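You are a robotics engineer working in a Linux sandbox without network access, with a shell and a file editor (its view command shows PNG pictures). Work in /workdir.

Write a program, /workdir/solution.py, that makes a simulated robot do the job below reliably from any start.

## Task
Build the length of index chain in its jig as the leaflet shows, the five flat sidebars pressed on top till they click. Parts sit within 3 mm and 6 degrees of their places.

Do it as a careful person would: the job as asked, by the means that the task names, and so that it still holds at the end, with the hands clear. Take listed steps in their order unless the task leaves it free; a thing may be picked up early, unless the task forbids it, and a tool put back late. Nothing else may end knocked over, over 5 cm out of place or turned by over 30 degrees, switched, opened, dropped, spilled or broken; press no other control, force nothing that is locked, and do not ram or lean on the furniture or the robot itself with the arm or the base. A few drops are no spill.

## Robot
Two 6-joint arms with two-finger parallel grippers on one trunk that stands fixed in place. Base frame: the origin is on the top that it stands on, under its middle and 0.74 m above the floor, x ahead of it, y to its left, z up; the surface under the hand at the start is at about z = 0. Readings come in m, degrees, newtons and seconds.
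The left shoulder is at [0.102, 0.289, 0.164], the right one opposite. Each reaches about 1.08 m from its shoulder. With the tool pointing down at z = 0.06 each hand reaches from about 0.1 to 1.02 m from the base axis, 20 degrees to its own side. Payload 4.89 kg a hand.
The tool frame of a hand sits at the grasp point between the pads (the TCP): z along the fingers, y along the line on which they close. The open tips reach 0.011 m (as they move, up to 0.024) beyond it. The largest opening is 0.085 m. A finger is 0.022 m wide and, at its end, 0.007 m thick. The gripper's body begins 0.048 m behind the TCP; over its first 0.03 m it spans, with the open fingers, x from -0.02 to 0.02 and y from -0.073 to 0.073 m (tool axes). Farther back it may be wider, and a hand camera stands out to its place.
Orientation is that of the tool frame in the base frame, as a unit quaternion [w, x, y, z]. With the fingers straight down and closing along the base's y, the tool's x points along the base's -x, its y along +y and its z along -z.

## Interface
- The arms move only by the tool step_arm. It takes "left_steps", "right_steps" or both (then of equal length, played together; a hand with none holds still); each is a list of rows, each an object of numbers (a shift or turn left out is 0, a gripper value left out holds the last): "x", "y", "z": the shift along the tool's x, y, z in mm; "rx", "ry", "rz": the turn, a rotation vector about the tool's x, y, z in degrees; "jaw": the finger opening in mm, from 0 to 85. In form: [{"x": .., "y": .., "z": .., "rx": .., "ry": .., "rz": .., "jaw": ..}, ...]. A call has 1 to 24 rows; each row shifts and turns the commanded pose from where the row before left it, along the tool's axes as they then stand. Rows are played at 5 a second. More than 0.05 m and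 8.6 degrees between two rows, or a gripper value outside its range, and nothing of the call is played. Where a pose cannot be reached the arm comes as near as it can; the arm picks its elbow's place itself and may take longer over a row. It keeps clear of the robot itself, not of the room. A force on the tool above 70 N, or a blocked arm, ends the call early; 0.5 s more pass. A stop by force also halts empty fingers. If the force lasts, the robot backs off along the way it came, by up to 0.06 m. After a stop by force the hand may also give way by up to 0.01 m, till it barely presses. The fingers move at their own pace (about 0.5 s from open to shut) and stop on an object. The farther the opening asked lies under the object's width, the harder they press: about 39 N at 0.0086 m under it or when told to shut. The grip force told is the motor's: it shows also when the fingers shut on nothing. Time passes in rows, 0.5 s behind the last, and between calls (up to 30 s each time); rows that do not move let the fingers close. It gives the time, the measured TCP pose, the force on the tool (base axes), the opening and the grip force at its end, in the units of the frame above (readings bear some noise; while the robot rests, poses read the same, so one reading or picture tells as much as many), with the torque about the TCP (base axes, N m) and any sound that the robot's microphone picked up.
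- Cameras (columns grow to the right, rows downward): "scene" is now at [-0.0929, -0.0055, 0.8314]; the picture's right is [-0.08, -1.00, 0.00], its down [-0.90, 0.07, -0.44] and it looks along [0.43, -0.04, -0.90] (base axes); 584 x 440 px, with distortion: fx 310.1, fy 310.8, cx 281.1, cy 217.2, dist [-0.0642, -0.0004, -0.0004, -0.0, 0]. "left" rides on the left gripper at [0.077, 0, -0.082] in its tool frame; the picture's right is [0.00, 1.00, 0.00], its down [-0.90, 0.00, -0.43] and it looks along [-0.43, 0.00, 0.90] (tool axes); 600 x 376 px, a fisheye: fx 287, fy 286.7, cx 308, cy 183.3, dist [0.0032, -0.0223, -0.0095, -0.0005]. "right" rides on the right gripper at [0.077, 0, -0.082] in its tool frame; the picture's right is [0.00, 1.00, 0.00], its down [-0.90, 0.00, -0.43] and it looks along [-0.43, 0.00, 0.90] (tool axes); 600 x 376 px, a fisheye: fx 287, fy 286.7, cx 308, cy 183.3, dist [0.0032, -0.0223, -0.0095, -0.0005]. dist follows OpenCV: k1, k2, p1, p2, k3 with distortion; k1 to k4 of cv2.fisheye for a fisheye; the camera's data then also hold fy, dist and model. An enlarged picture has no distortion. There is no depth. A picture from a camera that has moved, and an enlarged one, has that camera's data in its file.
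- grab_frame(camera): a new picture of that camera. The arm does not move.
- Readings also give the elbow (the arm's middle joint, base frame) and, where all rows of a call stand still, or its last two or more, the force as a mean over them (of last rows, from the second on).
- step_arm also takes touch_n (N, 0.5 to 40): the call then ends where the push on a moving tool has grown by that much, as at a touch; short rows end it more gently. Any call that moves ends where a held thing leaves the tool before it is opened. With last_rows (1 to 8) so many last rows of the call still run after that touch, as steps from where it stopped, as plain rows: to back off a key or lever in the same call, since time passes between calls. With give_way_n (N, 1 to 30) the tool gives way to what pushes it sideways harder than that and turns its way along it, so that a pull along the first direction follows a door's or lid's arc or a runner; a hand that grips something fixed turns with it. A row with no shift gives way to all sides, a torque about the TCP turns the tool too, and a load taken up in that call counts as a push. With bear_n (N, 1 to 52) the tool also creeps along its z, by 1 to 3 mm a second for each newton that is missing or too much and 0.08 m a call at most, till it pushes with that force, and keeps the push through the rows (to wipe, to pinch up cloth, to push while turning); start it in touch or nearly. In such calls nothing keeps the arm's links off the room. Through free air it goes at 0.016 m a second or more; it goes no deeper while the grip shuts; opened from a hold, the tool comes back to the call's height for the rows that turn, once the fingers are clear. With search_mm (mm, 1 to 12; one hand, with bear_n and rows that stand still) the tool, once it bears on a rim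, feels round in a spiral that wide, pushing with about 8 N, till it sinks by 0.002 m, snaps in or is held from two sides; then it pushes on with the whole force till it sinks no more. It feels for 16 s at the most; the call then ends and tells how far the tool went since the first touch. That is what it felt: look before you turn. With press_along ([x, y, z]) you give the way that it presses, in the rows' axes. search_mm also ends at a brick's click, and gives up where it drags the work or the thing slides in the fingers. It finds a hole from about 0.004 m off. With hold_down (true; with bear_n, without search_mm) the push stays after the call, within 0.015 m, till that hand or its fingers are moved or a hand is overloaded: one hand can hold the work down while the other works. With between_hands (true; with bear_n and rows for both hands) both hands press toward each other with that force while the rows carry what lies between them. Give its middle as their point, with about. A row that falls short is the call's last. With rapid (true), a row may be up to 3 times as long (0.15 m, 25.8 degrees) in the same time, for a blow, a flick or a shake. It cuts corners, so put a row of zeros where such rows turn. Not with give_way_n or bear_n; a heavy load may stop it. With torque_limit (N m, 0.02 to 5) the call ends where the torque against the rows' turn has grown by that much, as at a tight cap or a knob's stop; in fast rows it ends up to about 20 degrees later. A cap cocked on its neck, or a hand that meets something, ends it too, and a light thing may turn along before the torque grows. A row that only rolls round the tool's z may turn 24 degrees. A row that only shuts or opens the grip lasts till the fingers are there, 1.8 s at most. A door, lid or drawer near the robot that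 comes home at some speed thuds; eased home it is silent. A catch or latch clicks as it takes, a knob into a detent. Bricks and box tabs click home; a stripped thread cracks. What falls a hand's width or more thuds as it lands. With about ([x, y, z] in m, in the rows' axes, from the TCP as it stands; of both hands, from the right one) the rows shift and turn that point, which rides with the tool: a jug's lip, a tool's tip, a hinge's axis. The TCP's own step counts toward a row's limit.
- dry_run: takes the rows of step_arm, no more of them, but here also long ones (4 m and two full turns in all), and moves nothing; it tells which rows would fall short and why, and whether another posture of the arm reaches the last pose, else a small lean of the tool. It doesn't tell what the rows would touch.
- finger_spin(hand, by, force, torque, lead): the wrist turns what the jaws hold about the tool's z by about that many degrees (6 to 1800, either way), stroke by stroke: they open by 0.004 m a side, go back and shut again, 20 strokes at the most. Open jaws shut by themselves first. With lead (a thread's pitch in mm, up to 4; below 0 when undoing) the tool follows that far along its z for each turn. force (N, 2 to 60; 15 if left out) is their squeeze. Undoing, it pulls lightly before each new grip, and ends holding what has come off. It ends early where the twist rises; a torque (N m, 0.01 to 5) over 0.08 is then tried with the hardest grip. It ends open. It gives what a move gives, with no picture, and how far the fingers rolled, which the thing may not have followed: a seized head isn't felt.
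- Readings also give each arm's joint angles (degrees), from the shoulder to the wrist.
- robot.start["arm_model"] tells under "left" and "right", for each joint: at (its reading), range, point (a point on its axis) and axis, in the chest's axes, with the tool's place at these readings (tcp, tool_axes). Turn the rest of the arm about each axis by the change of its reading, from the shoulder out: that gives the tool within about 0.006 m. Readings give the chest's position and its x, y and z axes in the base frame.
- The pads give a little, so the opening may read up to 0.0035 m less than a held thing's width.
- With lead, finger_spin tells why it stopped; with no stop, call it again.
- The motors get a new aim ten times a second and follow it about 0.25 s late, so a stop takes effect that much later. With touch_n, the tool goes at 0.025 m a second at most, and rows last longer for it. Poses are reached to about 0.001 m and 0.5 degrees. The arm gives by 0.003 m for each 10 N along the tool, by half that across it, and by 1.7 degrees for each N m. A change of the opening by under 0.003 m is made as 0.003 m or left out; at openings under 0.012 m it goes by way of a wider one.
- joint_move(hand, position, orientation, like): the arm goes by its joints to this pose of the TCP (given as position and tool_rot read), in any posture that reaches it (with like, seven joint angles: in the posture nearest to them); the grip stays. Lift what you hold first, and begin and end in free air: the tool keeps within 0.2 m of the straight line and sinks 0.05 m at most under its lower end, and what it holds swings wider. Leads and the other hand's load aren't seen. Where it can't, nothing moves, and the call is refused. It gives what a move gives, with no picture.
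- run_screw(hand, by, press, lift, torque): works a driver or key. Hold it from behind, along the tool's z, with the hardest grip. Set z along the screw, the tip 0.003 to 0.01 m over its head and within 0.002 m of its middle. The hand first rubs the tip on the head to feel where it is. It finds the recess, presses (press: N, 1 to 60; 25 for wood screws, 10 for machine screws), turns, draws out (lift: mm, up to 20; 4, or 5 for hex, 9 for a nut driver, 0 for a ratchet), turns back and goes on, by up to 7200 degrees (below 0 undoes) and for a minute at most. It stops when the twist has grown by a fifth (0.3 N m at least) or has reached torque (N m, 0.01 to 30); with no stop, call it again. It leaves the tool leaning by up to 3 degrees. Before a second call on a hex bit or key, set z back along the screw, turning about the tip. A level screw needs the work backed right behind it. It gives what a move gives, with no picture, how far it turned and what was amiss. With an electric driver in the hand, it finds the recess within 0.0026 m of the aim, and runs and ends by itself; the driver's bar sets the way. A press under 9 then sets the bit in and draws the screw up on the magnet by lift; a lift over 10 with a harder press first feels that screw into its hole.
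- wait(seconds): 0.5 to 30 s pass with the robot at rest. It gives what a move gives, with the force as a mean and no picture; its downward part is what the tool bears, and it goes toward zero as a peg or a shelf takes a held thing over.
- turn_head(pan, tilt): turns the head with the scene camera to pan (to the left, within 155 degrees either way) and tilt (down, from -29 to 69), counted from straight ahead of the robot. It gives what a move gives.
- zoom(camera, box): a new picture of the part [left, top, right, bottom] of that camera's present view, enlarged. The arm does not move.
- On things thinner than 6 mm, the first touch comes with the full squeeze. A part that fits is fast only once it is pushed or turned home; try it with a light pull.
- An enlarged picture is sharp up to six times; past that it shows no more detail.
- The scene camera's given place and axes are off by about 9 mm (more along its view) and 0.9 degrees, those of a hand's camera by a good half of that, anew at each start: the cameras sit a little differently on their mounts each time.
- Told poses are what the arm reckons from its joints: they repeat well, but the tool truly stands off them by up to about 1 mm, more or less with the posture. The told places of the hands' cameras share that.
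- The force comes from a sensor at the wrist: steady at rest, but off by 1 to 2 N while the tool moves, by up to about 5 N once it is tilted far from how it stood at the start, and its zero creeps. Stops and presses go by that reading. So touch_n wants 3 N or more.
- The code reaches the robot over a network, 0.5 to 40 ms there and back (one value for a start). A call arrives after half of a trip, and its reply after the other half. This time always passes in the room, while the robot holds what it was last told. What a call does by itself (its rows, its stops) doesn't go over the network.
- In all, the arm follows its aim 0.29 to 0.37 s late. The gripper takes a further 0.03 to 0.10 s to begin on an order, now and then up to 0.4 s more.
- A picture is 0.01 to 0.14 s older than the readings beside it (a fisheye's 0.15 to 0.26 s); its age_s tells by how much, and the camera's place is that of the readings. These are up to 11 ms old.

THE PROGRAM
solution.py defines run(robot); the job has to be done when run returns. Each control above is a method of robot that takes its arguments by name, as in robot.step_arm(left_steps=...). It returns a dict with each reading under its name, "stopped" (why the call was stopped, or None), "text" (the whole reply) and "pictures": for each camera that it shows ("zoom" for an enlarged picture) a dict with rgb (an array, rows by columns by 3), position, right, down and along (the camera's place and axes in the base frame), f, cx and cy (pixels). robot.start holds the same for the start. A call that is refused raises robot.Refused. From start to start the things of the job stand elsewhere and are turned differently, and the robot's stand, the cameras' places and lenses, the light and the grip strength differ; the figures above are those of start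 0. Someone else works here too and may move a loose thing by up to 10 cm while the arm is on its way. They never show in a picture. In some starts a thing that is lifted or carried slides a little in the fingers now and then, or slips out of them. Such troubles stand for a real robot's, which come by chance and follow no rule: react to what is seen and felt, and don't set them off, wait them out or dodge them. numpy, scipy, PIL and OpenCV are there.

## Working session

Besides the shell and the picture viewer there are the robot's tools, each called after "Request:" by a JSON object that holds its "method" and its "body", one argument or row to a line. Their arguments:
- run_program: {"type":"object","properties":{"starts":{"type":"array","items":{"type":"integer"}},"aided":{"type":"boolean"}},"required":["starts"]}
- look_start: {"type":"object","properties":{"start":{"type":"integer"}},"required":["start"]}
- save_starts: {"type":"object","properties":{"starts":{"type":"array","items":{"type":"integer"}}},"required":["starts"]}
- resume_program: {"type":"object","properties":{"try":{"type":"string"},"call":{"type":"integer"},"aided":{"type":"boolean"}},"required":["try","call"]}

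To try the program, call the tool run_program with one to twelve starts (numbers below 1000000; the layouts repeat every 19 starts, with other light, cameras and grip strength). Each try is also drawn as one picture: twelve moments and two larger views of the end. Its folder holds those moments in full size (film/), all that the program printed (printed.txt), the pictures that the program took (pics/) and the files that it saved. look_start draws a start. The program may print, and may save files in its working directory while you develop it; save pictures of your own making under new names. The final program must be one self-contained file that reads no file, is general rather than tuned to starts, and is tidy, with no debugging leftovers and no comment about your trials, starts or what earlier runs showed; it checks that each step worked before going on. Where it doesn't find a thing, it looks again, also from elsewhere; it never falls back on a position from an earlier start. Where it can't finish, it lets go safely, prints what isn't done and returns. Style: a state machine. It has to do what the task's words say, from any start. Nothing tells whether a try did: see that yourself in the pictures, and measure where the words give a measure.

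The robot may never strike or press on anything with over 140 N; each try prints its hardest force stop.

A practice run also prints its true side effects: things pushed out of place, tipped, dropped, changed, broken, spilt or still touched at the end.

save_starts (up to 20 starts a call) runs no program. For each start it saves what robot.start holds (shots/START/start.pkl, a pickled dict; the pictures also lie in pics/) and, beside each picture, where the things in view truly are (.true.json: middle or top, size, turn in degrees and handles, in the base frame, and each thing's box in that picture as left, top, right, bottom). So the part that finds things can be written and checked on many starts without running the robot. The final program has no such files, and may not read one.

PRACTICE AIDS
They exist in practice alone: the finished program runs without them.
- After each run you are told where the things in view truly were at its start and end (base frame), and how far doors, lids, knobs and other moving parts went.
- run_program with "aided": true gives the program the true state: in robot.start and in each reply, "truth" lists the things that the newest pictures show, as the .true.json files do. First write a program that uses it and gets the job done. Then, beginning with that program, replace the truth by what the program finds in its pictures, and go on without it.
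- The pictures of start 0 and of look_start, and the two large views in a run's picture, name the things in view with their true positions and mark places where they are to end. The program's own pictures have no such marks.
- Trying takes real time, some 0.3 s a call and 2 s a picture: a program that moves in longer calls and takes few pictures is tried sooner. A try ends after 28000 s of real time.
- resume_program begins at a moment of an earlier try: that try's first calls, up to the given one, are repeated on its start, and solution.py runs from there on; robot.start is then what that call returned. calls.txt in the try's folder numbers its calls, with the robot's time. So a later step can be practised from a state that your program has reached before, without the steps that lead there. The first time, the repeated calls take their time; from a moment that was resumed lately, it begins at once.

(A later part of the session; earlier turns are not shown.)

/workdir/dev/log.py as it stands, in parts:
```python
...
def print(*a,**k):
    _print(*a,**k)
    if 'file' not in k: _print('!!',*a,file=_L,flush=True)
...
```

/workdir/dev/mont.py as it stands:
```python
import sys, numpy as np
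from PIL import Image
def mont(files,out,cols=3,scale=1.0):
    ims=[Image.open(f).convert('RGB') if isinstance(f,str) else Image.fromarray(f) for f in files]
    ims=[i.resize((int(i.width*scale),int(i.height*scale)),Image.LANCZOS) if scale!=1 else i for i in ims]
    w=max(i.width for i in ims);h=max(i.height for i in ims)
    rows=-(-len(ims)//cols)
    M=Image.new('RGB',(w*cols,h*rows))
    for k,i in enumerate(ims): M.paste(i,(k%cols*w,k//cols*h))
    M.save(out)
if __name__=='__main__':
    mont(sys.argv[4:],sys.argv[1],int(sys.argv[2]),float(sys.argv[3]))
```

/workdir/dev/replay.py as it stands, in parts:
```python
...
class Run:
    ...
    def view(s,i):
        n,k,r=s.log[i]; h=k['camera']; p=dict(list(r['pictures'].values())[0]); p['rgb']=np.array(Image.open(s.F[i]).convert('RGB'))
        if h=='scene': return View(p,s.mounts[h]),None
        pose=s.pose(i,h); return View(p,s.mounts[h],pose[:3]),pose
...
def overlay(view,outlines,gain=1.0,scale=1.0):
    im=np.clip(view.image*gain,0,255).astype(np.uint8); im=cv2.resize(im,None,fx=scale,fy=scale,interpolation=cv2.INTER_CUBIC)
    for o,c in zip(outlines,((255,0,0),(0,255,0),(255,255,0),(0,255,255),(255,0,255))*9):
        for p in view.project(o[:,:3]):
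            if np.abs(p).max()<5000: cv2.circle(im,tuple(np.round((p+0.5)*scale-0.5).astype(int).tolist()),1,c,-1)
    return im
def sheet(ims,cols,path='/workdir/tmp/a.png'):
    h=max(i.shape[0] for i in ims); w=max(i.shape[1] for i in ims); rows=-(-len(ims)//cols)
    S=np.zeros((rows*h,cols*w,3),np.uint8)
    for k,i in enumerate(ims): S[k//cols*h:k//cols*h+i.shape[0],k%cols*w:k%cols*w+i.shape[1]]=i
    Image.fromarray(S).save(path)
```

```bash
cd /workdir && sed -n 330,600p src/f_job.py; cat dev/log.py dev/inject.py dev/replay.py dev/drops.py dev/pics.py
```

```text
            jig = find_jig(wide)
            if jig is not None:
                self.bench.set_jig(jig)
                self.bench.set_furniture(wide)
                self.jig_sighting = View(self.link.enlarge("scene", wide, box(jig, 230, 90, 0)), np.zeros(6)), jig
                return State.CALIBRATE
        raise Setback("the jig is not in sight")

    def calibrate(self):
        view, rough = self.jig_sighting
        for arm in self.arms * 2:
            if arm.jig is None:
                self.calibrate_hand(arm, rough)
        if not self.fit_arms():
            raise Setback("neither hand could measure the jig")
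        jig = self.fit_arms()[0].jig
        self.bench.set_jig(jig)
        self.scene_mount = calibrate([view], rough, np.zeros(6), 9, jig, 0.01)[0]
        self.scan_bench()
        return State.CHOOSE

    def choose(self):
        if not self.todo:
            return State.RETIRE
        if self.clues and len(self.candidates()) < len(self.open_slots()):
            return State.TRACE
        self.clues = []
        parts = [part for part in self.candidates() if part.failures < 6]
        arms = sorted(self.fit_arms(), key=lambda arm: not self.open_slots(arm))
        for styles, arm in itertools.product(GRIP_STYLES, arms):
            options = [option for part in parts for option in self.grips(arm, part, styles)]
            for _, grip in sorted(options, key=lambda option: option[0]):
                self.use(arm)
                arm.open_to(max(grip.jaw, 42))
                if self.travel(arm, grip.above(), grip.pose()):
                    self.grip = grip
                    return State.INSPECT
        for part in parts:
            part.failures += 3
        return State.SEARCH

    def search(self):
        if not self.lookouts:
            print(f"No {self.wanted.name} is to be found within reach")
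            return State.RETIRE
        spot = self.lookouts.pop(0)
        if spot is None:
            self.scan_bench(clues=True)
        elif self.look_over(spot):
            self.note(self.arm.look(), spot, 288, clues=self.wanted is ROLLER)
        return State.CHOOSE

    def trace(self):
        spot, bench = self.clues.pop(0), self.bench
        if not self.look_over(spot):
            return State.CHOOSE
        view = self.arm.look(box(at(spot, 0), 105, 105, 30))
        for support, kind, pose in find_strays(view, spot, self.wanted):
            part = Part(kind, pose, strayed=True)
            if support > 0.6 and not any(part.coincides(other) for other in bench.built + bench.loose):
                bench.loose.append(part)
                break
        self.note(self.arm.look(), spot, 288)
        return State.CHOOSE

    def inspect(self):
        arm, grip, part = self.arm, self.grip, self.grip.part
        planned = part.pose
        self.note(arm.look(), part.pose, 192)
        if part not in self.bench.loose or gap(part.pose, planned) > 25:
            return State.CHOOSE
        if not self.measure_loose(part):
            self.bench.loose.remove(part)
            self.clues.append(part.pose)
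            raise Setback(f"the {part.kind.name} is not where it was seen")
        if part not in self.candidates() or self.room(arm, grip) < -1:
            return State.CHOOSE
        if arm.hindrance(arm.path(arm.aim, grip.above(45)) + [grip.pose()]):
            part.failures += 1
            return State.CHOOSE
        return State.DRAG if grip.drag else State.GRASP

    def drag(self):
        arm, grip, part = self.arm, self.grip, self.grip.part
        part.failures += 1
        shifts = np.array([(*(length * unit(angle)), 0)
                           for length in (12, 20, 30, 45, 65, 90) for angle in range(0, 360, 15)])
        room = np.max([self.room(arm, Grip(part, turn), shifts) for turn in (0, 180)], 0)
        swept = np.pad(shifts, ((0, 0), (0, 1)))[:, None] * np.linspace(0, 1, 7)[:, None, None, None]
        passing = self.bench.clearance(part.balls(part.pose) + swept, part)
        snag = np.minimum(passing[0], 5) - passing.min(0)
        costs = np.linalg.norm(shifts, axis=1) / 10 - np.minimum(room, 12) + 5 * np.maximum(snag, 0)
        arm.set_jaw(0)
        arm.home_in(grip.above(45), 0.6)
        ends = (grip.pose() + np.pad(shift, (0, 3)) for shift in shifts[np.argsort(costs)[:12]])
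        end = next((end for end in ends if not arm.hindrance([grip.pose(), end])), None)
        if end is None:
            raise Setback(f"there is no way to slide the {part.kind.name} clear")
        if not arm.feel(np.array([0, 0, -50.0]), 4, slow=14):
            raise Setback(f"the fingers did not meet the {part.kind.name}")
        start = arm.aim
        shift = at(end - grip.pose(), 0)
        way = [start + share * shift for share in np.linspace(0, 1, int(gap(shift, (0, 0)) / 4.5) + 2)]
        arm.bear(7, [{}, {}] + rows_through(way))
        part.pose = part.pose + at(arm.aim - start, 0)
        arm.go(grip.above())
        return State.CHOOSE

    def grasp(self):
        arm, grip, part = self.arm, self.grip, self.grip.part
        kind, goal = part.kind, grip.pose()
        part.failures += 1
        arm.home_in(grip.above(45), 0.6)
        beyond = 5 if part.pose[2] + kind.hold < 0 else 0       # down to the table, to get all of a plate's edge
        if arm.feel((grip.above(-beyond) - backed(goal, arm.aim[2]))[:3], 4, slow=10):
            tips = placed(arm.pose(), (0, 0, -tip_reach(grip.jaw)))[2] - grip.corner
            if tips > grip.foot()[2] + kind.hold + 6:
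                raise Setback(f"a finger came down on something beside the {kind.name}")
            arm.play([arm.aim + at((0, 0), 1.4)])
        arm.set_jaw(0)
        if not arm.holds(kind):
            raise Setback(f"the fingers shut to {arm.opening():.0f} mm, not on the {kind.name}")
        along, _, down = local(arm.pose(), part.pose[:3])
        up = turned(*arm.pose()[3:]).T @ turned(*part.pose[3:])[:, 2]
        turn = at((0, 0), 0, grip.turn if kind.upright else 0)
        self.held = compose(at((along, 0), down, 0, heading((up[2], up[0]))), turn)
        self.attempts = 0
        self.bench.loose.remove(part)
        arm.go(grip.above())
        return State.CARRY if grip.handy else State.SET_DOWN

    def carry(self):
        arm = self.arm
        for slot in self.open_slots(arm):
            seats = sorted((slot.pose(arm.jig, turn) for turn in (0, 180)), key=lambda seat: abs(arm.twist(seat)))
            for seat, side in itertools.product(seats, (52, -52)):
                offset = side * unit(arm.jig[3] + 90) + slot.kind.half * unit(seat[3])
                beside = at(seat[:2] + offset, NEST + PIN + 20, seat[3])
                if self.travel(arm, self.hand_for(beside), self.hand_for(seat)):
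                    self.slot, self.target = slot, seat
                    return State.AIM
        return State.SET_DOWN

    def set_down(self):
        """Where both arms can reach. A part that has fallen over is let go aslant, so that it drops upright."""
        arm, part = self.arm, self.grip.part
        fallen = part.kind.upright is not None
        measured = not fallen and self.measure_held()
        spots = [at(spot, 0, yaw) for spot in itertools.product(range(160, 560, 40), range(-320, 321, 40))
                 for yaw in range(0, 360, 45) if all(other.at_ease(spot) for other in self.arms)]
        room = self.bench.clearance(np.array([part.balls(spot) for spot in spots]))
        costs = [gap(spot, arm.jig) + 2 * abs(arm.twist(spot)) - 30 * min(free, 35 + 25 * fallen)
                 for spot, free in zip(spots, room)]
        for index in np.argsort(costs)[:60]:
            spot = spots[index] + at((0, 0), 0, 0, 0, 45 * fallen)
            goal = self.hand_for(spot)
            if (room[index] > 15 and self.bench.clearance(arm.balls(goal, self.shape(arm))) > 5
                    and self.travel(arm, raised(goal, goal[2] + 70), goal)):
                break
        else:
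            raise Setback(f"there is no room to set the {part.kind.name} down")
        arm.feel(np.array([0, 0, -78.0]), 4, slow=22)
        if fallen:
            arm.go(raised(arm.aim, arm.aim[2] + 6))
        self.let_go()
        if measured:
            self.bench.loose.append(Part(part.kind, spot))
        else:
            self.clues.append(spot)
        return State.CHOOSE

    def aim(self):
        arm, slot = self.arm, self.slot
        studs = box_round(slot.kind, raised(self.target, POST), 0) if slot.kind is not PIN_LINK else ()
        view = self.measure_held(studs)
        if view is None or abs(self.held[4]) > 20 or abs(self.held[0]) > 14:
            print(f"AIM: the {slot.kind.name} does not sit right in the fingers")
            return State.SET_DOWN
        if slot.kind is not PIN_LINK:
            studs = []
            for joint in slot.joints:
                outline, top = slot.stud(joint)
                guess = compose(arm.jig, at(JOINTS[joint], top))
                pose, support = locate(view, outline, guess, (3, 3, 0, 0, 0, 0))
                studs.append(pose[:2] if support > 0.6 else guess[:2])
            yaw = self.target[3] + (wrap(heading(studs[1] - studs[0]) - self.target[3], 180) if slot.kind.half else 0)
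            self.target = at(np.mean(studs, 0), slot.seat, yaw)
        return State.INSERT

    def insert(self):
        arm, slot = self.arm, self.slot
        self.attempts += 1
        self.link.sounds.clear()
        entry = NEST + PLATE if slot.kind is PIN_LINK else max(slot.stud(joint)[1] for joint in slot.joints)
        arm.go(self.hand_for(raised(self.target, NEST + PIN + 12)))
        arm.home_in(self.hand_for(raised(self.target, entry + 3.5)), 0.3)
        arm.feel(np.array([0, 0, slot.seat - 2 - entry - 3.5]), 7, slow=entry)
        short = compose(arm.pose(), self.held)[2] - slot.seat
        if short > 3:
            short = compose(arm.bear(12, search_mm=3), self.held)[2] - slot.seat
        if short > 3:
            raise Setback(f"the {slot.kind.name} stopped {short:.0f} mm above its seat")
        self.let_go()
        return State.VERIFY

    def verify(self):
        if not self.link.clicked():
            self.check_seat(3.0)
        return State.PRESS if self.slot.kind.flat else self.tick_off()

    def press(self):
        arm = self.arm
        arm.set_jaw(0)
        arm.go(raised(self.target, self.slot.seat + PLATE + tip_reach(12) + 10))
        arm.feel(np.array([0, 0, -13.0]), 5, slow=8)
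        for force in PRESSES:
            if not self.link.clicked():
                arm.bear(force)
        arm.go(raised(arm.aim, LOW), self.grip.jaw)
        if not self.link.clicked():
            self.check_seat(1.0)
        return self.tick_off()

    def recover(self):
        arm = self.arm
        if self.scene_mount is None:
            return State.SURVEY
        if self.held is not None and arm.holds(self.grip.part.kind):
            arm.go(raised(arm.aim, max(arm.aim[2], LOW)))
            return State.CARRY if self.grip.handy and self.attempts < 3 else State.SET_DOWN
        if self.held is not None:
            self.clues.append(compose(arm.wake, self.held))
            self.held = None
        if arm.reading("grasp_force") > 5 and arm.opening() > 1:
            arm.set_jaw(min(arm.opening() + 12, 85))
        arm.back_off()
        return State.CHOOSE

    def retire(self):
        arm = self.arm
        if self.held is not None:
            try:
                self.set_down()
            except Setback:
                arm.feel(np.array([0, 0, -arm.aim[2]]), 4, slow=0)
                self.let_go()
        arm.back_off()
        if not arm.parked:
            self.travel(arm, arm.around(420, 0, HIGH))
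        return State.END


def run(robot):
    Job(robot).run()


# ---- development wrapper: logs states and fits, records calls
import pickle as _pickle, time as _time
np.set_printoptions(precision=2, suppress=True, linewidth=200)
_L=open('log.txt','w'); _S={}
def _log(*a): print(*a,file=_L,flush=True)
_print=print
def print(*a,**k):
    _print(*a,**k)
    if 'file' not in k: _print('!!',*a,file=_L,flush=True)
class _Rec:
    def __init__(s,robot): s._r=robot; s.start=robot.start; s.Refused=robot.Refused; s.log=[('start',{},s._thin(robot.start))]
    def _thin(s,rep):
        rep=dict(rep)
        if 'pictures' in rep: rep['pictures']={c:{k:v for k,v in p.items() if k!='rgb'} for c,p in rep['pictures'].items()}
        return rep
    def __getattr__(s,name):
        def f(**k):
            rep=getattr(s._r,name)(**k); s.log.append((name,k,s._thin(rep))); _S['n']=len(s.log)-1
            if rep.get('stopped') and 'as was asked' not in rep['stopped']: _log('   stop',_S['n'],rep['stopped'])
            if rep.get('heard'): _log('   heard',_S['n'],rep['heard'],k.get('bear_n'))
            if k.get('search_mm'): _log('   searched',_S['n'],[l for l in rep['text'].split('\n') if not l.startswith(('left','right','chest','head','time'))])
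            return rep
        return f
def _wrap_state(name):
    f=getattr(Job,name)
    def g(self):
        _S['job']=self; _S['state']=name
        _log(f"{name.upper()} call {_S.get('n',0)} t={self.link.readings['time_s']} {self.arm.name}")
        r=f(self)
        if name=='choose' and r is State.INSPECT: g_=self.grip; _log('   grip',self.arm.name,g_.part.kind.name,g_.part.pose,g_.turn,g_.pitch,g_.shift,g_.drag,'room',round(float(self.room(self.arm,g_)),1))
        if name=='search': _log('   clues',[c[:2].round().tolist() for c in self.clues])
        if name=='drag': _log('   dragged to',self.grip.part.pose)
        if name=='calibrate': _log('   jigs',[a.jig for a in self.arms],'scene',self.scene_mount)
        if name=='grasp': _log('   held guess',self.held,self.arm.opening(),self.arm.reading('grasp_force'))
        if name=='aim': _log('   target',self.slot.joints,compose(inverse(self.slot.pose(self.arm.jig)),self.target))
        return r
    setattr(Job,name,g)
for _s in State:
    if _s is not State.END: _wrap_state(_s.name.lower())
_scan=Job.scan_bench
def _scan2(self,*a,**k):
    _scan(self,*a,**k); _log('   parts',[(p.kind.name[:5],*p.pose[[0,1,3]].round().astype(int).tolist(),round(float(p.score),2)) for p in self.bench.loose])
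Job.scan_bench=_scan2
_lo=locate
def locate(view,outline,guess,spans):
    p,s=_lo(view,outline,guess,spans)
    if _S['state']=='trace': pass
    elif _S['state']=='aim' and spans[2]==0: _log('   stud',compose(inverse(guess),p)[:2],round(float(s),2))
    else: _log('   fit',_S['n'],_S['job'].grip.part.kind.name,p,'d',p-guess,'rim/marks',round(float(s),2),0)
    return p,s
_fs=find_strays
def find_strays(view,spot,kind):
    t=_time.time(); r=_fs(view,spot,kind)
    _log('   strays',_S['n'],kind.name,spot[:2],round(_time.time()-t),'s',[(round(float(s),2),k.name[:7],p.round().astype(int).tolist()) for s,k,p in r[:4]]); return r
_cal=calibrate
def calibrate(views,roughs,mount,*a):
    r=_cal(views,roughs,mount,*a); _log('   cal',len(views),r[0]-mount,r[1],round(float(r[2]),2)); return r
_feel=Arm.feel
def _feel2(self,shift,force,slow):
    z=self.aim[2]; r=_feel(self,shift,force,slow); j=_S['job']
    _log('   feel',_S['n'],r,'z',round(float(self.pose()[2]),1),'left',round(float(self.pose()[2]-z-shift[2]),1),self.reading('ft_force'),'' if j.held is None else compose(self.pose(),j.held)); return r
Arm.feel=_feel2
_run=run
def run(robot):
    r=_Rec(robot); t=_time.time()
    try: _run(r)
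    finally:
        _pickle.dump(r.log,open('rec.pkl','wb')); _log('END',len(r.log),'calls',round(_time.time()-t),'s real')

# ---- development: let parts drop on purpose, to exercise the recovery
_grasp=Job.grasp
def _grasp2(self):
    r=_grasp(self); arm=self.arm
    if 'rng' not in _S: _S['rng']=np.random.default_rng(int(abs(self.link.robot.start['pictures']['scene']['position'][0])*1e5)); _S['done']=set()
    rng=_S['rng']; n=len(self.todo)
    if n in _S['done'] or r is not State.CARRY: return r
    _S['done'].add(n)
    if rng.random()>_P: return r
    mode=rng.choice(_MODES); kind=self.grip.part.kind
    if mode=='topple' and kind.flat: mode='here'
    if mode=='here': goal=arm.aim+np.array([*rng.normal(0,12,2),0,rng.normal(0,15),rng.normal(0,12),rng.normal(0,12)])
    elif mode=='jig': goal=at(compose(arm.jig,at((rng.uniform(-150,150),rng.uniform(-55,55)),0)),LOW+8,arm.aim[3]+rng.uniform(-60,60),rng.normal(0,6),rng.normal(0,6))
    else: goal=at(arm.aim,135,arm.aim[3],0,rng.choice([-1,1])*rng.uniform(60,72))
    ok=self.travel(arm,goal)
    _log('   INJECT',mode,ok,kind.name,goal)
    arm.set_jaw(kind.width+14); arm.wake=arm.aim
    arm.go(at(arm.aim,max(arm.aim[2],LOW+20),arm.aim[3]))
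    raise Setback('dropped on purpose')
Job.grasp=_grasp2
# helpers to rebuild Views from a run's record
exec(open('/workdir/dev/lib.py').read())
import re
from pics import files
from PIL import Image
class Run:
    def __init__(s,name):
        s.name=name; s.log=pickle.load(open(f'/workdir/runs/{name}/rec.pkl','rb')); s.F=files(name)
        s.text=open(f'/workdir/runs/{name}/log.txt').read().split('\n')
        cal=[l for l in s.text if l.startswith('   cal ')]
        st=s.log[0][2]; s.mounts={}
        ok=[l for l in cal if not l.startswith('   cal 1') and float(l.split()[-1])>0.7]
        for h,l in zip(('right','left'),ok):
            d=np.array(re.search(r'\[(.*?)\]',l).group(1).split(),float)
            p=st['pictures'][h]; told=Rotation.from_matrix(np.column_stack([p[k] for k in ('right','down','along')])).as_matrix()
            s.mounts[h]=np.append(told.T@(np.array(p['position'])-st[h+'_position'])*1000,np.zeros(3))+d
        s.mounts['scene']=np.array(re.search(r'\[(.*?)\]',[l for l in cal if l.startswith('   cal 1')][0]).group(1).split(),float)
    def pose(s,i,h):
        while h+'_position' not in s.log[i][2]: i-=1
        r=s.log[i][2]
        return pose_of(np.array(r[h+'_position'])*1000,Rotation.from_quat(np.roll(r[h+'_tool_rot'],-1)).as_matrix()*[-1,1,-1])
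    def view(s,i):
        n,k,r=s.log[i]; h=k['camera']; p=dict(list(r['pictures'].values())[0]); p['rgb']=np.array(Image.open(s.F[i]).convert('RGB'))
        if h=='scene': return View(p,s.mounts[h]),None
        pose=s.pose(i,h); return View(p,s.mounts[h],pose[:3]),pose
    def fits(s,state=None,kind=None):
        out=[];st=None
        for l in s.text:
            m=re.match(r'([A-Z_]+) call',l)
            if m: st=m.group(1)
            m=re.match(r'   fit (\d+) ([a-z ]+) \[(.*?)\] d \[(.*?)\] rim/marks (\S+) (\S+)',l)
            if m and state in (None,st) and kind in (None,m.group(2)):
                p=np.array(m.group(3).split(),float); out.append((int(m.group(1)),p,p-np.array(m.group(4).split(),float)))
        return out
def overlay(view,outlines,gain=1.0,scale=1.0):
    im=np.clip(view.image*gain,0,255).astype(np.uint8); im=cv2.resize(im,None,fx=scale,fy=scale,interpolation=cv2.INTER_CUBIC)
    for o,c in zip(outlines,((255,0,0),(0,255,0),(255,255,0),(0,255,255),(255,0,255))*9):
        for p in view.project(o[:,:3]):
            if np.abs(p).max()<5000: cv2.circle(im,tuple(np.round((p+0.5)*scale-0.5).astype(int).tolist()),1,c,-1)
    return im
def sheet(ims,cols,path='/workdir/tmp/a.png'):
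    h=max(i.shape[0] for i in ims); w=max(i.shape[1] for i in ims); rows=-(-len(ims)//cols)
    S=np.zeros((rows*h,cols*w,3),np.uint8)
    for k,i in enumerate(ims): S[k//cols*h:k//cols*h+i.shape[0],k%cols*w:k%cols*w+i.shape[1]]=i
    Image.fromarray(S).save(path)
import sys,re,pickle,numpy as np
np.set_printoptions(precision=0,suppress=True,linewidth=200)
run=sys.argv[1]; lim=int(sys.argv[2]) if len(sys.argv)>2 else 12
L=open(f'/workdir/runs/{run}/log.txt').read().split('\n')
on=0
for l in L:
    if 'INJECT' in l or 'left the tool' in l and l.startswith('!!') or l.startswith('DRAG') and not on: on=lim; print('--')
    if l.startswith('VERIFY') and on: on=0; print('   -> placed')
    if on and (l.startswith(('   INJECT','   strays','!!','DRAG','   dragged','SET_DOWN','   clues [[')) or l.startswith('   grip') and ('True' in l or 'topp' in l or 'upt' in l)) and 'on purpose' not in l:
        l=re.sub(r'(\d)\.\d+',lambda m:m.group(0) if m.group(1)=='0' and 'strays' in l else m.group(1),l); l=re.sub(r' +',' ',l)
        print(l[:210]); on-=1
import sys,glob,pickle
sys.path.insert(0,'/workdir/dev')
from mont import mont
def files(run):
    """call index in rec.pkl -> picture file"""
    log=pickle.load(open(f'/workdir/runs/{run}/rec.pkl','rb'))
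    out={}
    for i,(n,k,r) in enumerate(log):
        for c in r.get('pictures',{}):
            out.setdefault(i,[]).append(c)
    fs=sorted(glob.glob(f'/workdir/runs/{run}/pics/*.png'),key=lambda f:int(f.split('/')[-1].split('_')[0]))
    fs=[f for f in fs if not f.split('/')[-1].startswith('000_')]
    return dict(zip([i for i in out if i],fs))
if __name__=='__main__':
    F=files(sys.argv[1]); fs=[F[int(i)] for i in sys.argv[4:]]; print(fs)
    mont(fs,'/workdir/tmp/a.png',int(sys.argv[2]),float(sys.argv[3]))
```

```bash
cd /workdir && for r in 019_start27 019_start37 019_start22 019_start23; do echo "=== $r"; python3 dev/drops.py $r 9; done
```

```text
=== 019_start27
--
 INJECT here True pin link [514 247 99 26 -4 -13]
 strays 82 pin link [518 244] 8 s [(0.97, 'pin lin', [521, 239, 1, 28, 0, 0]), (0.67, 'pin lin', [511, 236, 16, 27, 10, 0]), (0.44, 'pin lin', [518, 244, 4, 39, 0, 0]), (0.34, 'toppled', [518, 261, -12, 209, 9,
   -> placed
--
 INJECT here True bushed sidebar [ 462 -264 99 -96 1 7]
 strays 125 bushed sidebar [ 465 -264 ] 13 s [(0.82, 'bushed ', [466, -269, -1, 105, 0, 0]), (0.77, 'upturne', [461, -264, -14, 287, 8, -5]), (0.77, 'upturne', [461, -264, -14, 107, -8, 5]), (0.63, 'bushed ', [
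   -> placed
--
DRAG call 177 t=274 left
 dragged to [ 422 -161 0 80 0. 0. ]
   -> placed
--
 INJECT topple True roller [421 43 135. -39 0. 67]
 strays 223 roller [435 59] 4 s [(1, 'roller', [439, 61, -6, -44, -10, 1]), (0.9, 'roller', [431, 66, 8, -42, 8, -5]), (0.64, 'roller', [439, 69, 15, -42, -6, 21]), (0.55, 'roller', [425, 72, 35, -44, 19, 0])]
   -> placed
--
 INJECT topple False roller [368 342 135. 19 0. -71]
 strays 352 roller [368 342] 4 s [(0.99, 'roller', [366, 346, -5, 2, -10, 0]), (0.73, 'roller', [370, 343, 4, 2, -29, -8]), (0.66, 'roller', [363, 350, 4, 0, -6, 17]), (0.42, 'roller', [353, 353, 35, 4, 2, 28])
   -> placed
--
 INJECT here True inner sidebar [ 306 -446 110 -84 0 -0]
 strays 451 inner sidebar [ 306 -445] 9 s [(1, 'inner s', [309, -446, 13, 96, 1, -13]), (0.74, 'inner s', [308, -445, 15, 91, 22, 0]), (0.57, 'inner s', [304, -447, 14, 104, -2, 3]), (0.51, 'inner s', [317, -45
   -> placed
--
 INJECT here True inner sidebar [ 252 -119 100 -99 0 -0]
 strays 623 inner sidebar [ 252 -119 ] 6 s [(1, 'inner s', [251, -120, 1, 81, -1, 1]), (0.6, 'inner s', [330, -114, 59, 81, 15, -30]), (0.58, 'inner s', [253, -124, -5, 73, 30, -15]), (0.52, 'inner s', [328, -1
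   -> placed
--
 INJECT here True outer sidebar [ 379 -458. 111 -100 3 5]
   -> placed
=== 019_start37
--
 INJECT topple True bushed sidebar [-37 306 135. 54 0. 60]
 strays 173 bushed sidebar [-54 318] 8 s [(0.23, 'bushed ', [2, 369, 58, 43, 24, 32]), (0.21, 'bushed ', [7, 301, 56, 120, -7, 18]), (0.18, 'upturne', [14, 335, 19, 108, -8, 5]), (0.18, 'upturne', [14, 335, 19,
 clues [[243, 210], [330, 308], [539, 699], [627, 495], [558, 502], [518, 598]]
 strays 191 bushed sidebar [243 210. ] 12 s [(0.53, 'upturne', [242, 180, -11, 267, 8, 1]), (0.53, 'upturne', [242, 180, -11, 87, -8, -1]), (0.53, 'toppled', [224, 181, -6, 270, -6, 7]), (0.44, 'bushed ', [245,
 strays 195 bushed sidebar [330. 308] 10 s [(0.33, 'toppled', [359, 368, -1, 96, -2, 4]), (0.32, 'upturne', [347, 367, 29, 98, -14, -14]), (0.32, 'upturne', [347, 367, 29, 278, 14, 14]), (0.28, 'bushed ', [345,
 strays 206 bushed sidebar [538 699] 11 s [(0.57, 'toppled', [560, 766, -12, 203, -14, -2]), (0.54, 'upturne', [615, 716, -13, 187, -8, 12]), (0.52, 'upturne', [615, 716, -13, 7, 8, -12]), (0.4, 'bushed ', [603
 strays 210 bushed sidebar [627 495] 9 s [(0.43, 'upturne', [699, 513, -3, 357, 11, 15]), (0.43, 'upturne', [699, 513, -3, 177, -11, -15]), (0.31, 'toppled', [703, 510, -1, 340, 4, 12]), (0.28, 'bushed ', [696,
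 strays 214 bushed sidebar [557 501] 10 s [(0.28, 'toppled', [522, 570, 11, 86, -11, 14]), (0.26, 'bushed ', [526, 574, 10, 88, -28, 15]), (0.26, 'toppled', [516, 570, -1, 265, -12, -24]), (0.26, 'upturne', [51
 strays 218 bushed sidebar [517 598] 10 s [(0.49, 'toppled', [526, 666, -12, 270, -5, -9]), (0.48, 'toppled', [523, 663, -1, 270, -6, -10]), (0.31, 'upturne', [519, 678, 6, 89, 10, 20]), (0.31, 'upturne', [519,
=== 019_start22
--
 INJECT topple False bushed sidebar [ 168 -151 135. -92 0. 68]
 strays 102 bushed sidebar [ 168 -152] 10 s [(0.71, 'upturne', [164, -147, -12, 269, 8, -5]), (0.71, 'upturne', [164, -147, -12, 89, -8, 5]), (0.69, 'bushed ', [167, -152, 2, 88, -3, 1]), (0.52, 'bushed ', [168
 grip left upturned bushed sidebar [ 163 -147. -12 269 8 -4] 0 0 0 False room 41
!! INSPECT: the upturned bushed sidebar is not where it was seen
 strays 112 bushed sidebar [ 163 -147. ] 13 s [(0.73, 'upturne', [164, -147, -12, 269, 9, -4]), (0.73, 'upturne', [164, -147, -12, 89, -9, 4]), (0.66, 'bushed ', [168, -152, 2, 87, 0, 1]), (0.53, 'bushed ', [16
 grip left upturned bushed sidebar [ 164 -146 -12 269 8 -3] 0 0 0 False room 41
!! INSPECT: the upturned bushed sidebar is not where it was seen
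 strays 122 bushed sidebar [ 164 -146] 10 s [(0.74, 'upturne', [165, -147, -13, 89, -9, 3]), (0.74, 'upturne', [165, -147, -13, 269, 9, -3]), (0.64, 'bushed ', [168, -152, 2, 88, -1, 1]), (0.57, 'bushed ', [168
 grip left upturned bushed sidebar [ 164 -146 -13 89 -8 2 ] 180 0 0 False room 40
--
 INJECT topple True bushed sidebar [ 376 -275 135. -52 0. 62]
 strays 186 bushed sidebar [ 393 -263] 8 s [(0.39, 'upturne', [314, -268, -14, 57, -11, 22]), (0.39, 'upturne', [314, -268, -14, 237, 11, -22]), (0.26, 'bushed ', [322, -281, 0, 57, -14, -24]), (0.26, 'bushed '
   -> placed
=== 019_start23
--
!! GRASP: stopped in row 4 (left hand): the held thing left the tool; the commanded pose is now the measured one
 strays 79 pin link [306 354] 7 s [(0.89, 'pin lin', [310, 354, 1, 113, 0, 0]), (0.54, 'pin lin', [299, 358, 32, 114, -1, 0]), (0.5, 'pin lin', [302, 351, 13, 105, 1, 0]), (0.5, 'pin lin', [300, 354, 17, 124, 0
--
!! CARRY: stopped in row 8 (left hand): the held thing left the tool; the commanded pose is now the measured one
!! INSPECT: the pin link is not where it was seen
 strays 103 pin link [515 148] 8 s [(0.47, 'toppled', [574, 101, 0, 242, -4, -20]), (0.47, 'pin lin', [549, 111, 43, 66, -3, 0]), (0.46, 'pin lin', [557, 110, 27, 66, -3, 0]), (0.45, 'pin lin', [565, 87, 39, 49
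 clues [[-85, 418], [325, 279], [602, 258], [676, 252]]
 strays 175 pin link [-84 417] 8 s [(0.26, 'toppled', [-97, 489, -11, 270, -1, 4]), (0.23, 'pin lin', [-17, 398, 44, 64, -28, 32]), (0.22, 'toppled', [-99, 420, -12, 270, 8, 0]), (0.12, 'pin lin', [-9, 409, 13,
 strays 179 pin link [325 279] 7 s [(0.67, 'pin lin', [327, 261, 7, 156, 17, 44]), (0.66, 'toppled', [330, 265, -1, 339, -2, -7]), (0.63, 'pin lin', [327, 260, 12, 157, 13, 44]), (0.48, 'toppled', [325, 260, 6,
!! INSPECT: the pin link is not where it was seen
 strays 189 pin link [326 260.79] 7 s [(0.72, 'toppled', [330, 265, -3, 339, -1, -6]), (0.63, 'pin lin', [327, 261, 7, 155, 15, 38]), (0.42, 'pin lin', [323, 257, 29, 151, 26, 38]), (0.41, 'toppled', [326, 265,
 grip right toppled pin link [329 265 -2 338 -1 -6] 0 0 0 False room 54
--
 INJECT jig True roller [293 -52 108. -46 -2 -3]
 strays 350 roller [293 -53 ] 4 s [(0.96, 'toppled', [302, -71, 23, 312, -12, -2]), (0.9, 'toppled', [301, -70, 25, 132, 9, 3]), (0.48, 'roller', [297, -49, 7, -48, -37, -6]), (0.44, 'roller', [297, -102, -10, 
   -> placed
--
 INJECT here True roller [116 179 99 77 -0 -8 ]
 strays 439 roller [120.41 179] 4 s [(0.98, 'roller', [115, 186, -1, 86, -1, 0]), (0.96, 'roller', [193, 221, 2, 88, 0, 2]), (0.55, 'roller', [107, 179, 34, 83, -6, 29]), (0.43, 'roller', [183, 205, 36, 84, 9, 
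   -> placed
--
 INJECT here True roller [207 303 99 59 3 0]
 strays 500 roller [206 302] 4 s [(0.98, 'roller', [221, 322, -1, 88, -1, 0]), (0.78, 'roller', [223, 329, -10, 86, -14, -3]), (0.5, 'roller', [215, 323, 7, 84, -7, 18]), (0.44, 'toppled', [218, 316, -11, 161, 
   -> placed
--
 INJECT here True roller [378 7 99 27 4 20]
 strays 557 roller [372 14] 4 s [(0.79, 'toppled', [367, 31, -6, 214, 10, 0]), (0.69, 'toppled', [362, 27, -1, 35, 2, 1]), (0.69, 'roller', [292, 33, 33, 42, -24, 21]), (0.57, 'roller', [295, 19, 41, 39, -4, -1
 grip right toppled roller [367 30 -5 214 9 -0] 180 0 0 False room 18
SET_DOWN call 568 t=765 right
 strays 582 roller [160. -40.] 4 s [(0.96, 'roller', [188, -57, -6, 39, -12, -5]), (0.71, 'roller', [188, -51, 4, 43, -32, 5]), (0.45, 'roller', [168, -61, 34, 41, 10, 18]), (0.29, 'toppled', [184, -57, -10, 20
   -> placed
--
 INJECT here True inner sidebar [ 322 -373 110 -100 -5 14]
   -> placed
--
 INJECT here True outer sidebar [ 511 -339 109 -77 15 -6]
   -> placed
```

```bash
cd /workdir && grep -n -A14 "INJECT here True outer" runs/019_start27/log.txt | cut -c1-260 | head -50; echo; grep -n -A14 "INJECT here True outer" runs/019_start23/log.txt | cut -c1-260 | head -30; grep -n -A12 "INJECT here True inner sidebar \[ 322" runs/019_start23/log.txt | cut -c1-260; grep -n -A22 "INJECT topple True bushed" runs/019_start22/log.txt | cut -c1-260
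```

```text
352:   INJECT here True outer sidebar [ 379.05 -458.    111.05 -100.54    3.54    5.99]
353-!! GRASP: dropped on purpose
354-RECOVER call 682 t=889.5 right
355-CHOOSE call 682 t=889.5 right
356-   grip right outer sidebar [ 442.73 -465.23   14.     85.      0.      0.  ] 180 0 0 False room 74.0
357-INSPECT call 684 t=891.0 right
358-   fit 686 outer sidebar [ 442.79 -463.09   14.59   86.      0.     -0.  ] d [ 0.05  0.64  0.59  1.    0.   -0.  ] rim/marks 0.98 0
359-GRASP call 687 t=891.0 right
360-   feel 689 False z 33.6 left 0.0 [-0.8, 0.7, 0.7] 
361-   held guess [  0.7    0.   -19.01   0.    -0.24   0.  ] 29.9 43.2
362-CARRY call 691 t=899.4 right
363-AIM call 694 t=906.6 right
364-   fit 695 outer sidebar [  0.33  -0.19 -19.43  -0.01  -0.62   0.06] d [-0.36 -0.19 -0.42 -0.01 -0.38  0.06] rim/marks 0.69 0
365-   stud [2.45 4.08] 0.39
366-   stud [-0.19  0.64] 0.79

397:   INJECT here True outer sidebar [ 511.43 -339.83  109.98  -77.63   15.98   -6.56]
398-!! GRASP: dropped on purpose
399-RECOVER call 722 t=991.9 right
400-CHOOSE call 722 t=991.9 right
401-   grip right outer sidebar [ 565.  -342.5   14.   100.     0.     0. ] 0 0 0 False room 28.7
402-INSPECT call 725 t=998.8 right
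403-   fit 727 outer sidebar [ 566.34 -345.18   13.68   98.53    0.     -0.  ] d [-0.16  1.82 -0.32 -1.47  0.   -0.  ] rim/marks 0.94 0
404-GRASP call 728 t=998.8 right
405-   feel 730 False z 32.5 left -0.2 [0.6, -0.7, -0.5] 
406-   held guess [  0.14   0.   -18.92   0.    -0.16   0.  ] 29.9 46.6
407-CARRY call 732 t=1007.0 right
408-AIM call 734 t=1011.1 right
409-   fit 735 outer sidebar [  0.45  -0.07 -18.99   0.13  -0.45  -0.06] d [ 0.31 -0.07 -0.07  0.13 -0.29 -0.06] rim/marks 0.7 0
410-   stud [2.52 2.66] 0.46
411-   stud [0.96 3.28] 0.39
325:   INJECT here True inner sidebar [ 322.23 -373.93  110.24 -100.89   -5.67   14.35]
326-!! GRASP: dropped on purpose
327-RECOVER call 623 t=845.2 right
328-CHOOSE call 623 t=845.2 right
329-   grip right inner sidebar [ 386.5 -369.5   14.   100.     0.     0. ] 180 0 0 False room 16.4
330-INSPECT call 625 t=846.9 right
331-   fit 627 inner sidebar [ 387.09 -371.13   14.08   98.63   -0.      0.  ] d [ 0.59 -0.13  0.08 -1.37 -0.    0.  ] rim/marks 1.0 0
332-GRASP call 628 t=846.9 right
333-   feel 630 False z 33.8 left 0.7 [1.5, -0.6, -0.1] 
334-   held guess [ -0.08   0.   -19.42   0.     0.17   0.  ] 29.9 46.9
335-CARRY call 632 t=854.8 right
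336-AIM call 635 t=861.4 right
337-   fit 636 inner sidebar [  0.07   0.01 -19.34  -0.1    0.17  -0.05] d [ 0.15  0.01  0.08 -0.1  -0.01 -0.05] rim/marks 0.9 0
98:   INJECT topple True bushed sidebar [ 376.35 -275.85  135.    -52.37    0.     62.15]
99-!! GRASP: dropped on purpose
100-RECOVER call 182 t=305.4 left
101-CHOOSE call 182 t=305.4 left
102-TRACE call 182 t=305.4 left
103-   strays 186 bushed sidebar [ 393.05 -263.38] 8 s [(0.39, 'upturne', [314, -268, -14, 57, -11, 22]), (0.39, 'upturne', [314, -268, -14, 237, 11, -22]), (0.26, 'bushed ', [322, -281, 0, 57, -14, -24]), (0.26, 'bushed ', [329, -264, 40, 61, -29, -9])]
104-CHOOSE call 187 t=308.3 left
105-   grip left bushed sidebar [119.5  12.5   0.   50.    0.    0. ] 180 0 0 False room 64.0
106-INSPECT call 190 t=322.4 left
107-   fit 192 bushed sidebar [117.88  12.45   0.32  46.81   0.    -0.  ] d [ 5.88  4.45  0.32 -3.19  0.   -0.  ] rim/marks 0.96 0
108-GRASP call 193 t=322.4 left
109-   feel 195 True z 22.5 left 4.5 [0.8, -0.7, 1.2] 
110-   held guess [ -0.27   0.   -23.48   0.    -0.26   0.  ] 29.9 44.6
111-CARRY call 198 t=332.0 left
112-AIM call 200 t=334.8 left
113-   fit 201 bushed sidebar [ -0.26  -0.01 -23.85   0.06  -0.11  -0.07] d [ 0.01 -0.01 -0.38  0.06  0.15 -0.07] rim/marks 0.85 0
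114-   stud [-0.08 -0.4 ] 0.96
115-   stud [0.21 0.06] 1.0
116-   target (4, 5) [ 0.06 -0.17 -0.    0.41  0.    0.  ]
117-INSERT call 201 t=334.8 left
118-   feel 209 True z 41.0 left 2.6 [0.4, 1.0, 1.0] [ 289.39 -197.38   17.15  -89.54    0.05   -0.07]
119-VERIFY call 211 t=352.3 left
120-   fit 212 bushed sidebar [ 289.19 -197.09   18.25  -89.63    0.63    0.  ] d [-0.41  0.04  0.45  0.01  0.63  0.  ] rim/marks 0.91 0
```

```bash
cd /workdir && grep -n "parts \[" runs/019_start27/log.txt | head -3 | cut -c1-900; awk 'NR>366' runs/019_start27/log.txt | grep -n "strays\|clues\|!!" | cut -c1-240 | head -14; awk 'NR>411' runs/019_start23/log.txt | grep -n "strays\|clues\|!!" | cut -c1-240 | head -14; cat dev/lib.py
```

```text
6:   parts [('rolle', 38, 136, 0, 0.99), ('rolle', 218, 16, 0, 0.98), ('rolle', 104, 46, 0, 0.98), ('inner', 200, -444, 85, 0.98), ('inner', 261, -449, 85, 0.98), ('inner', 321, -454, 85, 0.98), ('rolle', 362, 242, 0, 0.98), ('rolle', 369, 340, 0, 0.97), ('pin l', 525, 262, 35, 0.93), ('rolle', 422, 42, 0, 0.99), ('bushe', 494, -62, 50, 0.81), ('bushe', 404, -162, 80, 0.72), ('outer', 380, -460, 85, 0.86), ('outer', 440, -464, 85, 0.84), ('bushe', 466, -281, 75, 0.78)]
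387:   parts []
459:   parts [('outer', 640, 406, 90, 0.76)]
14:!! INSPECT: the outer sidebar is not where it was seen
18:   strays 717 outer sidebar [ 334.97 -694.67] 5 s [(0.41, 'outer s', [333, -766, 26, 13, -10, 39]), (0.38, 'outer s', [358, -763, 39, -3, 6, 37]), (0.38, 'outer s', [316, -763, 38, -3, 6, 37]), (0.37, 'outer s', [356, -766, 31, 175, -11,
22:   clues [[689.0, 203.0], [636.0, 395.0], [623.0, 319.0], [732.0, 201.0], [652.0, 208.0], [409.0, -474.0], [468.0, -462.0]]
25:   strays 748 outer sidebar [689.12 203.09] 5 s [(0.4, 'outer s', [765, 218, -2, -3, 11, 40]), (0.37, 'outer s', [755, 210, 38, -4, -3, -41]), (0.35, 'outer s', [761, 216, 6, 178, -15, -35]), (0.35, 'outer s', [709, 218, -11, 173, 20, 34
28:   strays 752 outer sidebar [635.78 395.19] 5 s [(0.43, 'outer s', [713, 418, 35, 9, 29, -24]), (0.35, 'outer s', [635, 409, -5, 97, -12, 29]), (0.33, 'outer s', [705, 433, 44, 158, -21, 12]), (0.31, 'outer s', [692, 429, 49, 162, -1, 26
31:   strays 756 outer sidebar [623.44 319.32] 6 s [(0.39, 'outer s', [625, 384, 36, 89, 9, 27]), (0.34, 'outer s', [665, 340, 44, 169, -15, -37]), (0.31, 'outer s', [679, 338, 6, 155, 33, -12]), (0.3, 'outer s', [681, 335, 4, 20, 6, -35])]
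34:   clues []
37:   clues []
40:   clues []
43:   clues []
46:   clues []
49:   clues []
52:   clues []
58:!! INSPECT: the outer sidebar is not where it was seen
14:!! INSPECT: the outer sidebar is not where it was seen
21:!! INSPECT: the outer sidebar is not where it was seen
25:   strays 763 outer sidebar [ 514.  -318.5] 6 s [(0.56, 'outer s', [513, -319, 27, 92, -20, -33]), (0.34, 'outer s', [527, -346, 10, 38, -19, 29]), (0.33, 'outer s', [489, -345, 56, 9, -2, 17]), (0.23, 'outer s', [520, -315, 41, 10, -11,
31:!! INSPECT: the outer sidebar is not where it was seen
38:!! INSPECT: the outer sidebar is not where it was seen
42:   strays 777 outer sidebar [ 727. -551.] 5 s [(0.22, 'outer s', [797, -530, -12, 104, -28, 38]), (0.2, 'outer s', [797, -570, -12, 104, -28, 37]), (0.18, 'outer s', [795, -556, -7, 104, -27, 38]), (0.16, 'outer s', [783, -536, 24, 106, 
46:   clues [[-84.0, 420.0], [600.0, 259.0], [673.0, 245.0], [577.0, 375.0], [570.0, -379.0]]
52:!! INSPECT: the outer sidebar is not where it was seen
59:!! INSPECT: the outer sidebar is not where it was seen
63:   strays 804 outer sidebar [ 582. -407.] 5 s [(0.29, 'outer s', [547, -383, 14, 6, -25, -38]), (0.17, 'outer s', [587, -345, -8, 109, -20, 37]), (0.17, 'outer s', [572, -346, 44, 102, 23, -36]), (0.15, 'outer s', [524, -387, 35, -2, -3,
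69:!! INSPECT: the outer sidebar is not where it was seen
73:   strays 814 outer sidebar [ 514.5 -324.5] 6 s [(0.52, 'outer s', [512, -319, 33, 93, -23, -37]), (0.34, 'outer s', [462, -327, 8, 6, 29, 38]), (0.34, 'outer s', [488, -345, 60, 11, -14, 19]), (0.3, 'outer s', [518, -315, 41, 9, -19, 3]
79:!! INSPECT: the outer sidebar is not where it was seen
86:!! INSPECT: the outer sidebar is not where it was seen
import pickle,sys,time,glob,json
sys.path.insert(0,'/workdir/dev')
from mont import mont
for _f in sorted(glob.glob('/workdir/src/[a-e]*.py')): exec(compile(open(_f).read(),_f,'exec'))
np.set_printoptions(precision=2,suppress=True,linewidth=200)
def load(s): return pickle.load(open(f'/workdir/data/{s}.pkl','rb'))
KINDS_ALL=(PIN_LINK,BUSHED,ROLLER,INNER,OUTER)
def truth(d):
    out=[]
    for t in d['truth'].values():
        k=[k for k in KINDS_ALL if t['name'].endswith(k.name)]
        if k and not any(np.hypot(*(np.array(t['centre'][:2])*1000-p[:2]))<5 for _,p in out): out.append((k[0],at(np.array(t['centre'])*1000,t['foot_top_z'][0]*1000,t['yaw'])))
    return out
```

```bash
cd /workdir && sed -n 366,392p runs/019_start27/log.txt | cut -c1-200; cat > tmp/u1.py <<'E'
exec(open('/workdir/dev/replay.py').read())
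a=Run('019_start27'); b=Run('019_start23'); c=Run('019_start22'); d=Run('019_start37')
ims=[]
for r,i in ((a,685),(b,763),(b,179),(c,186),(c,187),(c,102)):
    v,p=r.view(i); print(i,v.size,p)
    im=overlay(v,[],1.2,min(600/v.size[0],450/v.size[1])); ims.append(im)
sheet(ims,3)
E
python3 tmp/u1.py
```

```text
   stud [-0.19  0.64] 0.79
   target (1, 2) [  -0.09    0.32    0.   -179.42    0.      0.  ]
INSERT call 695 t=906.6 right
   feel 698 True z 66.5 left 3.5 [-0.3, 0.9, 1.3] [340.94 -56.23  47.07  90.4   -0.14  -0.1 ]
VERIFY call 700 t=914.9 right
   fit 701 outer sidebar [340.65 -56.47  47.29  90.41  -0.02   0.11] d [ 0.36  0.06  0.79 -0.12 -0.02  0.11] rim/marks 0.79 0
PRESS call 701 t=914.9 right
   feel 704 True z 76.0 left 4.5 [-1.2, 0.3, 1.2] 
   heard 707 snap 42
CHOOSE call 709 t=927.9 right
   grip right outer sidebar [ 334.97 -694.67    0.    130.      0.      0.  ] 180 0 0 False room 64.0
INSPECT call 711 t=933.2 right
   fit 713 outer sidebar [ 325.89 -703.4     0.09  123.67    0.     -0.  ] d [-9.09 -8.73  0.09 -6.33  0.   -0.  ] rim/marks 0.01 0
   fit 713 outer sidebar [ 326.89 -697.86    0.07  127.47    0.     -0.  ] d [-8.09 -3.19  0.07 -2.53  0.   -0.  ] rim/marks 0.01 0
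!! INSPECT: the outer sidebar is not where it was seen
RECOVER call 713 t=933.2 right
CHOOSE call 713 t=933.2 right
TRACE call 713 t=933.2 right
   strays 717 outer sidebar [ 334.97 -694.67] 5 s [(0.41, 'outer s', [333, -766, 26, 13, -10, 39]), (0.38, 'outer s', [358, -763, 39, -3, 6, 37]), (0.38, 'outer s', [316, -763, 38, -3, 6, 37]), (0.37,
CHOOSE call 718 t=937.1 right
SEARCH call 718 t=937.1 right
   parts []
   clues [[689.0, 203.0], [636.0, 395.0], [623.0, 319.0], [732.0, 201.0], [652.0, 208.0], [409.0, -474.0], [468.0, -462.0]]
CHOOSE call 729 t=952.9 right
TRACE call 729 t=952.9 right
   strays 748 outer sidebar [689.12 203.09] 5 s [(0.4, 'outer s', [765, 218, -2, -3, 11, 40]), (0.37, 'outer s', [755, 210, 38, -4, -3, -41]), (0.35, 'outer s', [761, 216, 6, 178, -15, -35]), (0.35, '
CHOOSE call 749 t=985.7 left
685 [600 376] [ 442.7  -465.4   109.7   -94.94   -0.17   -0.15]
763 [600 600] [ 513.4  -318.6   240.2    -0.34   -0.11    0.23]
179 [600 600] [326.8  278.9  240.9   45.03  -0.3    0.12]
186 [600 600] [ 392.6  -263.5   240.1   -45.03    0.      0.  ]
187 [600 376] [ 392.6  -263.5   240.1   -45.03    0.      0.  ]
102 [600 600] [ 168.1  -152.5   239.9   -44.92   -0.02    0.26]
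```

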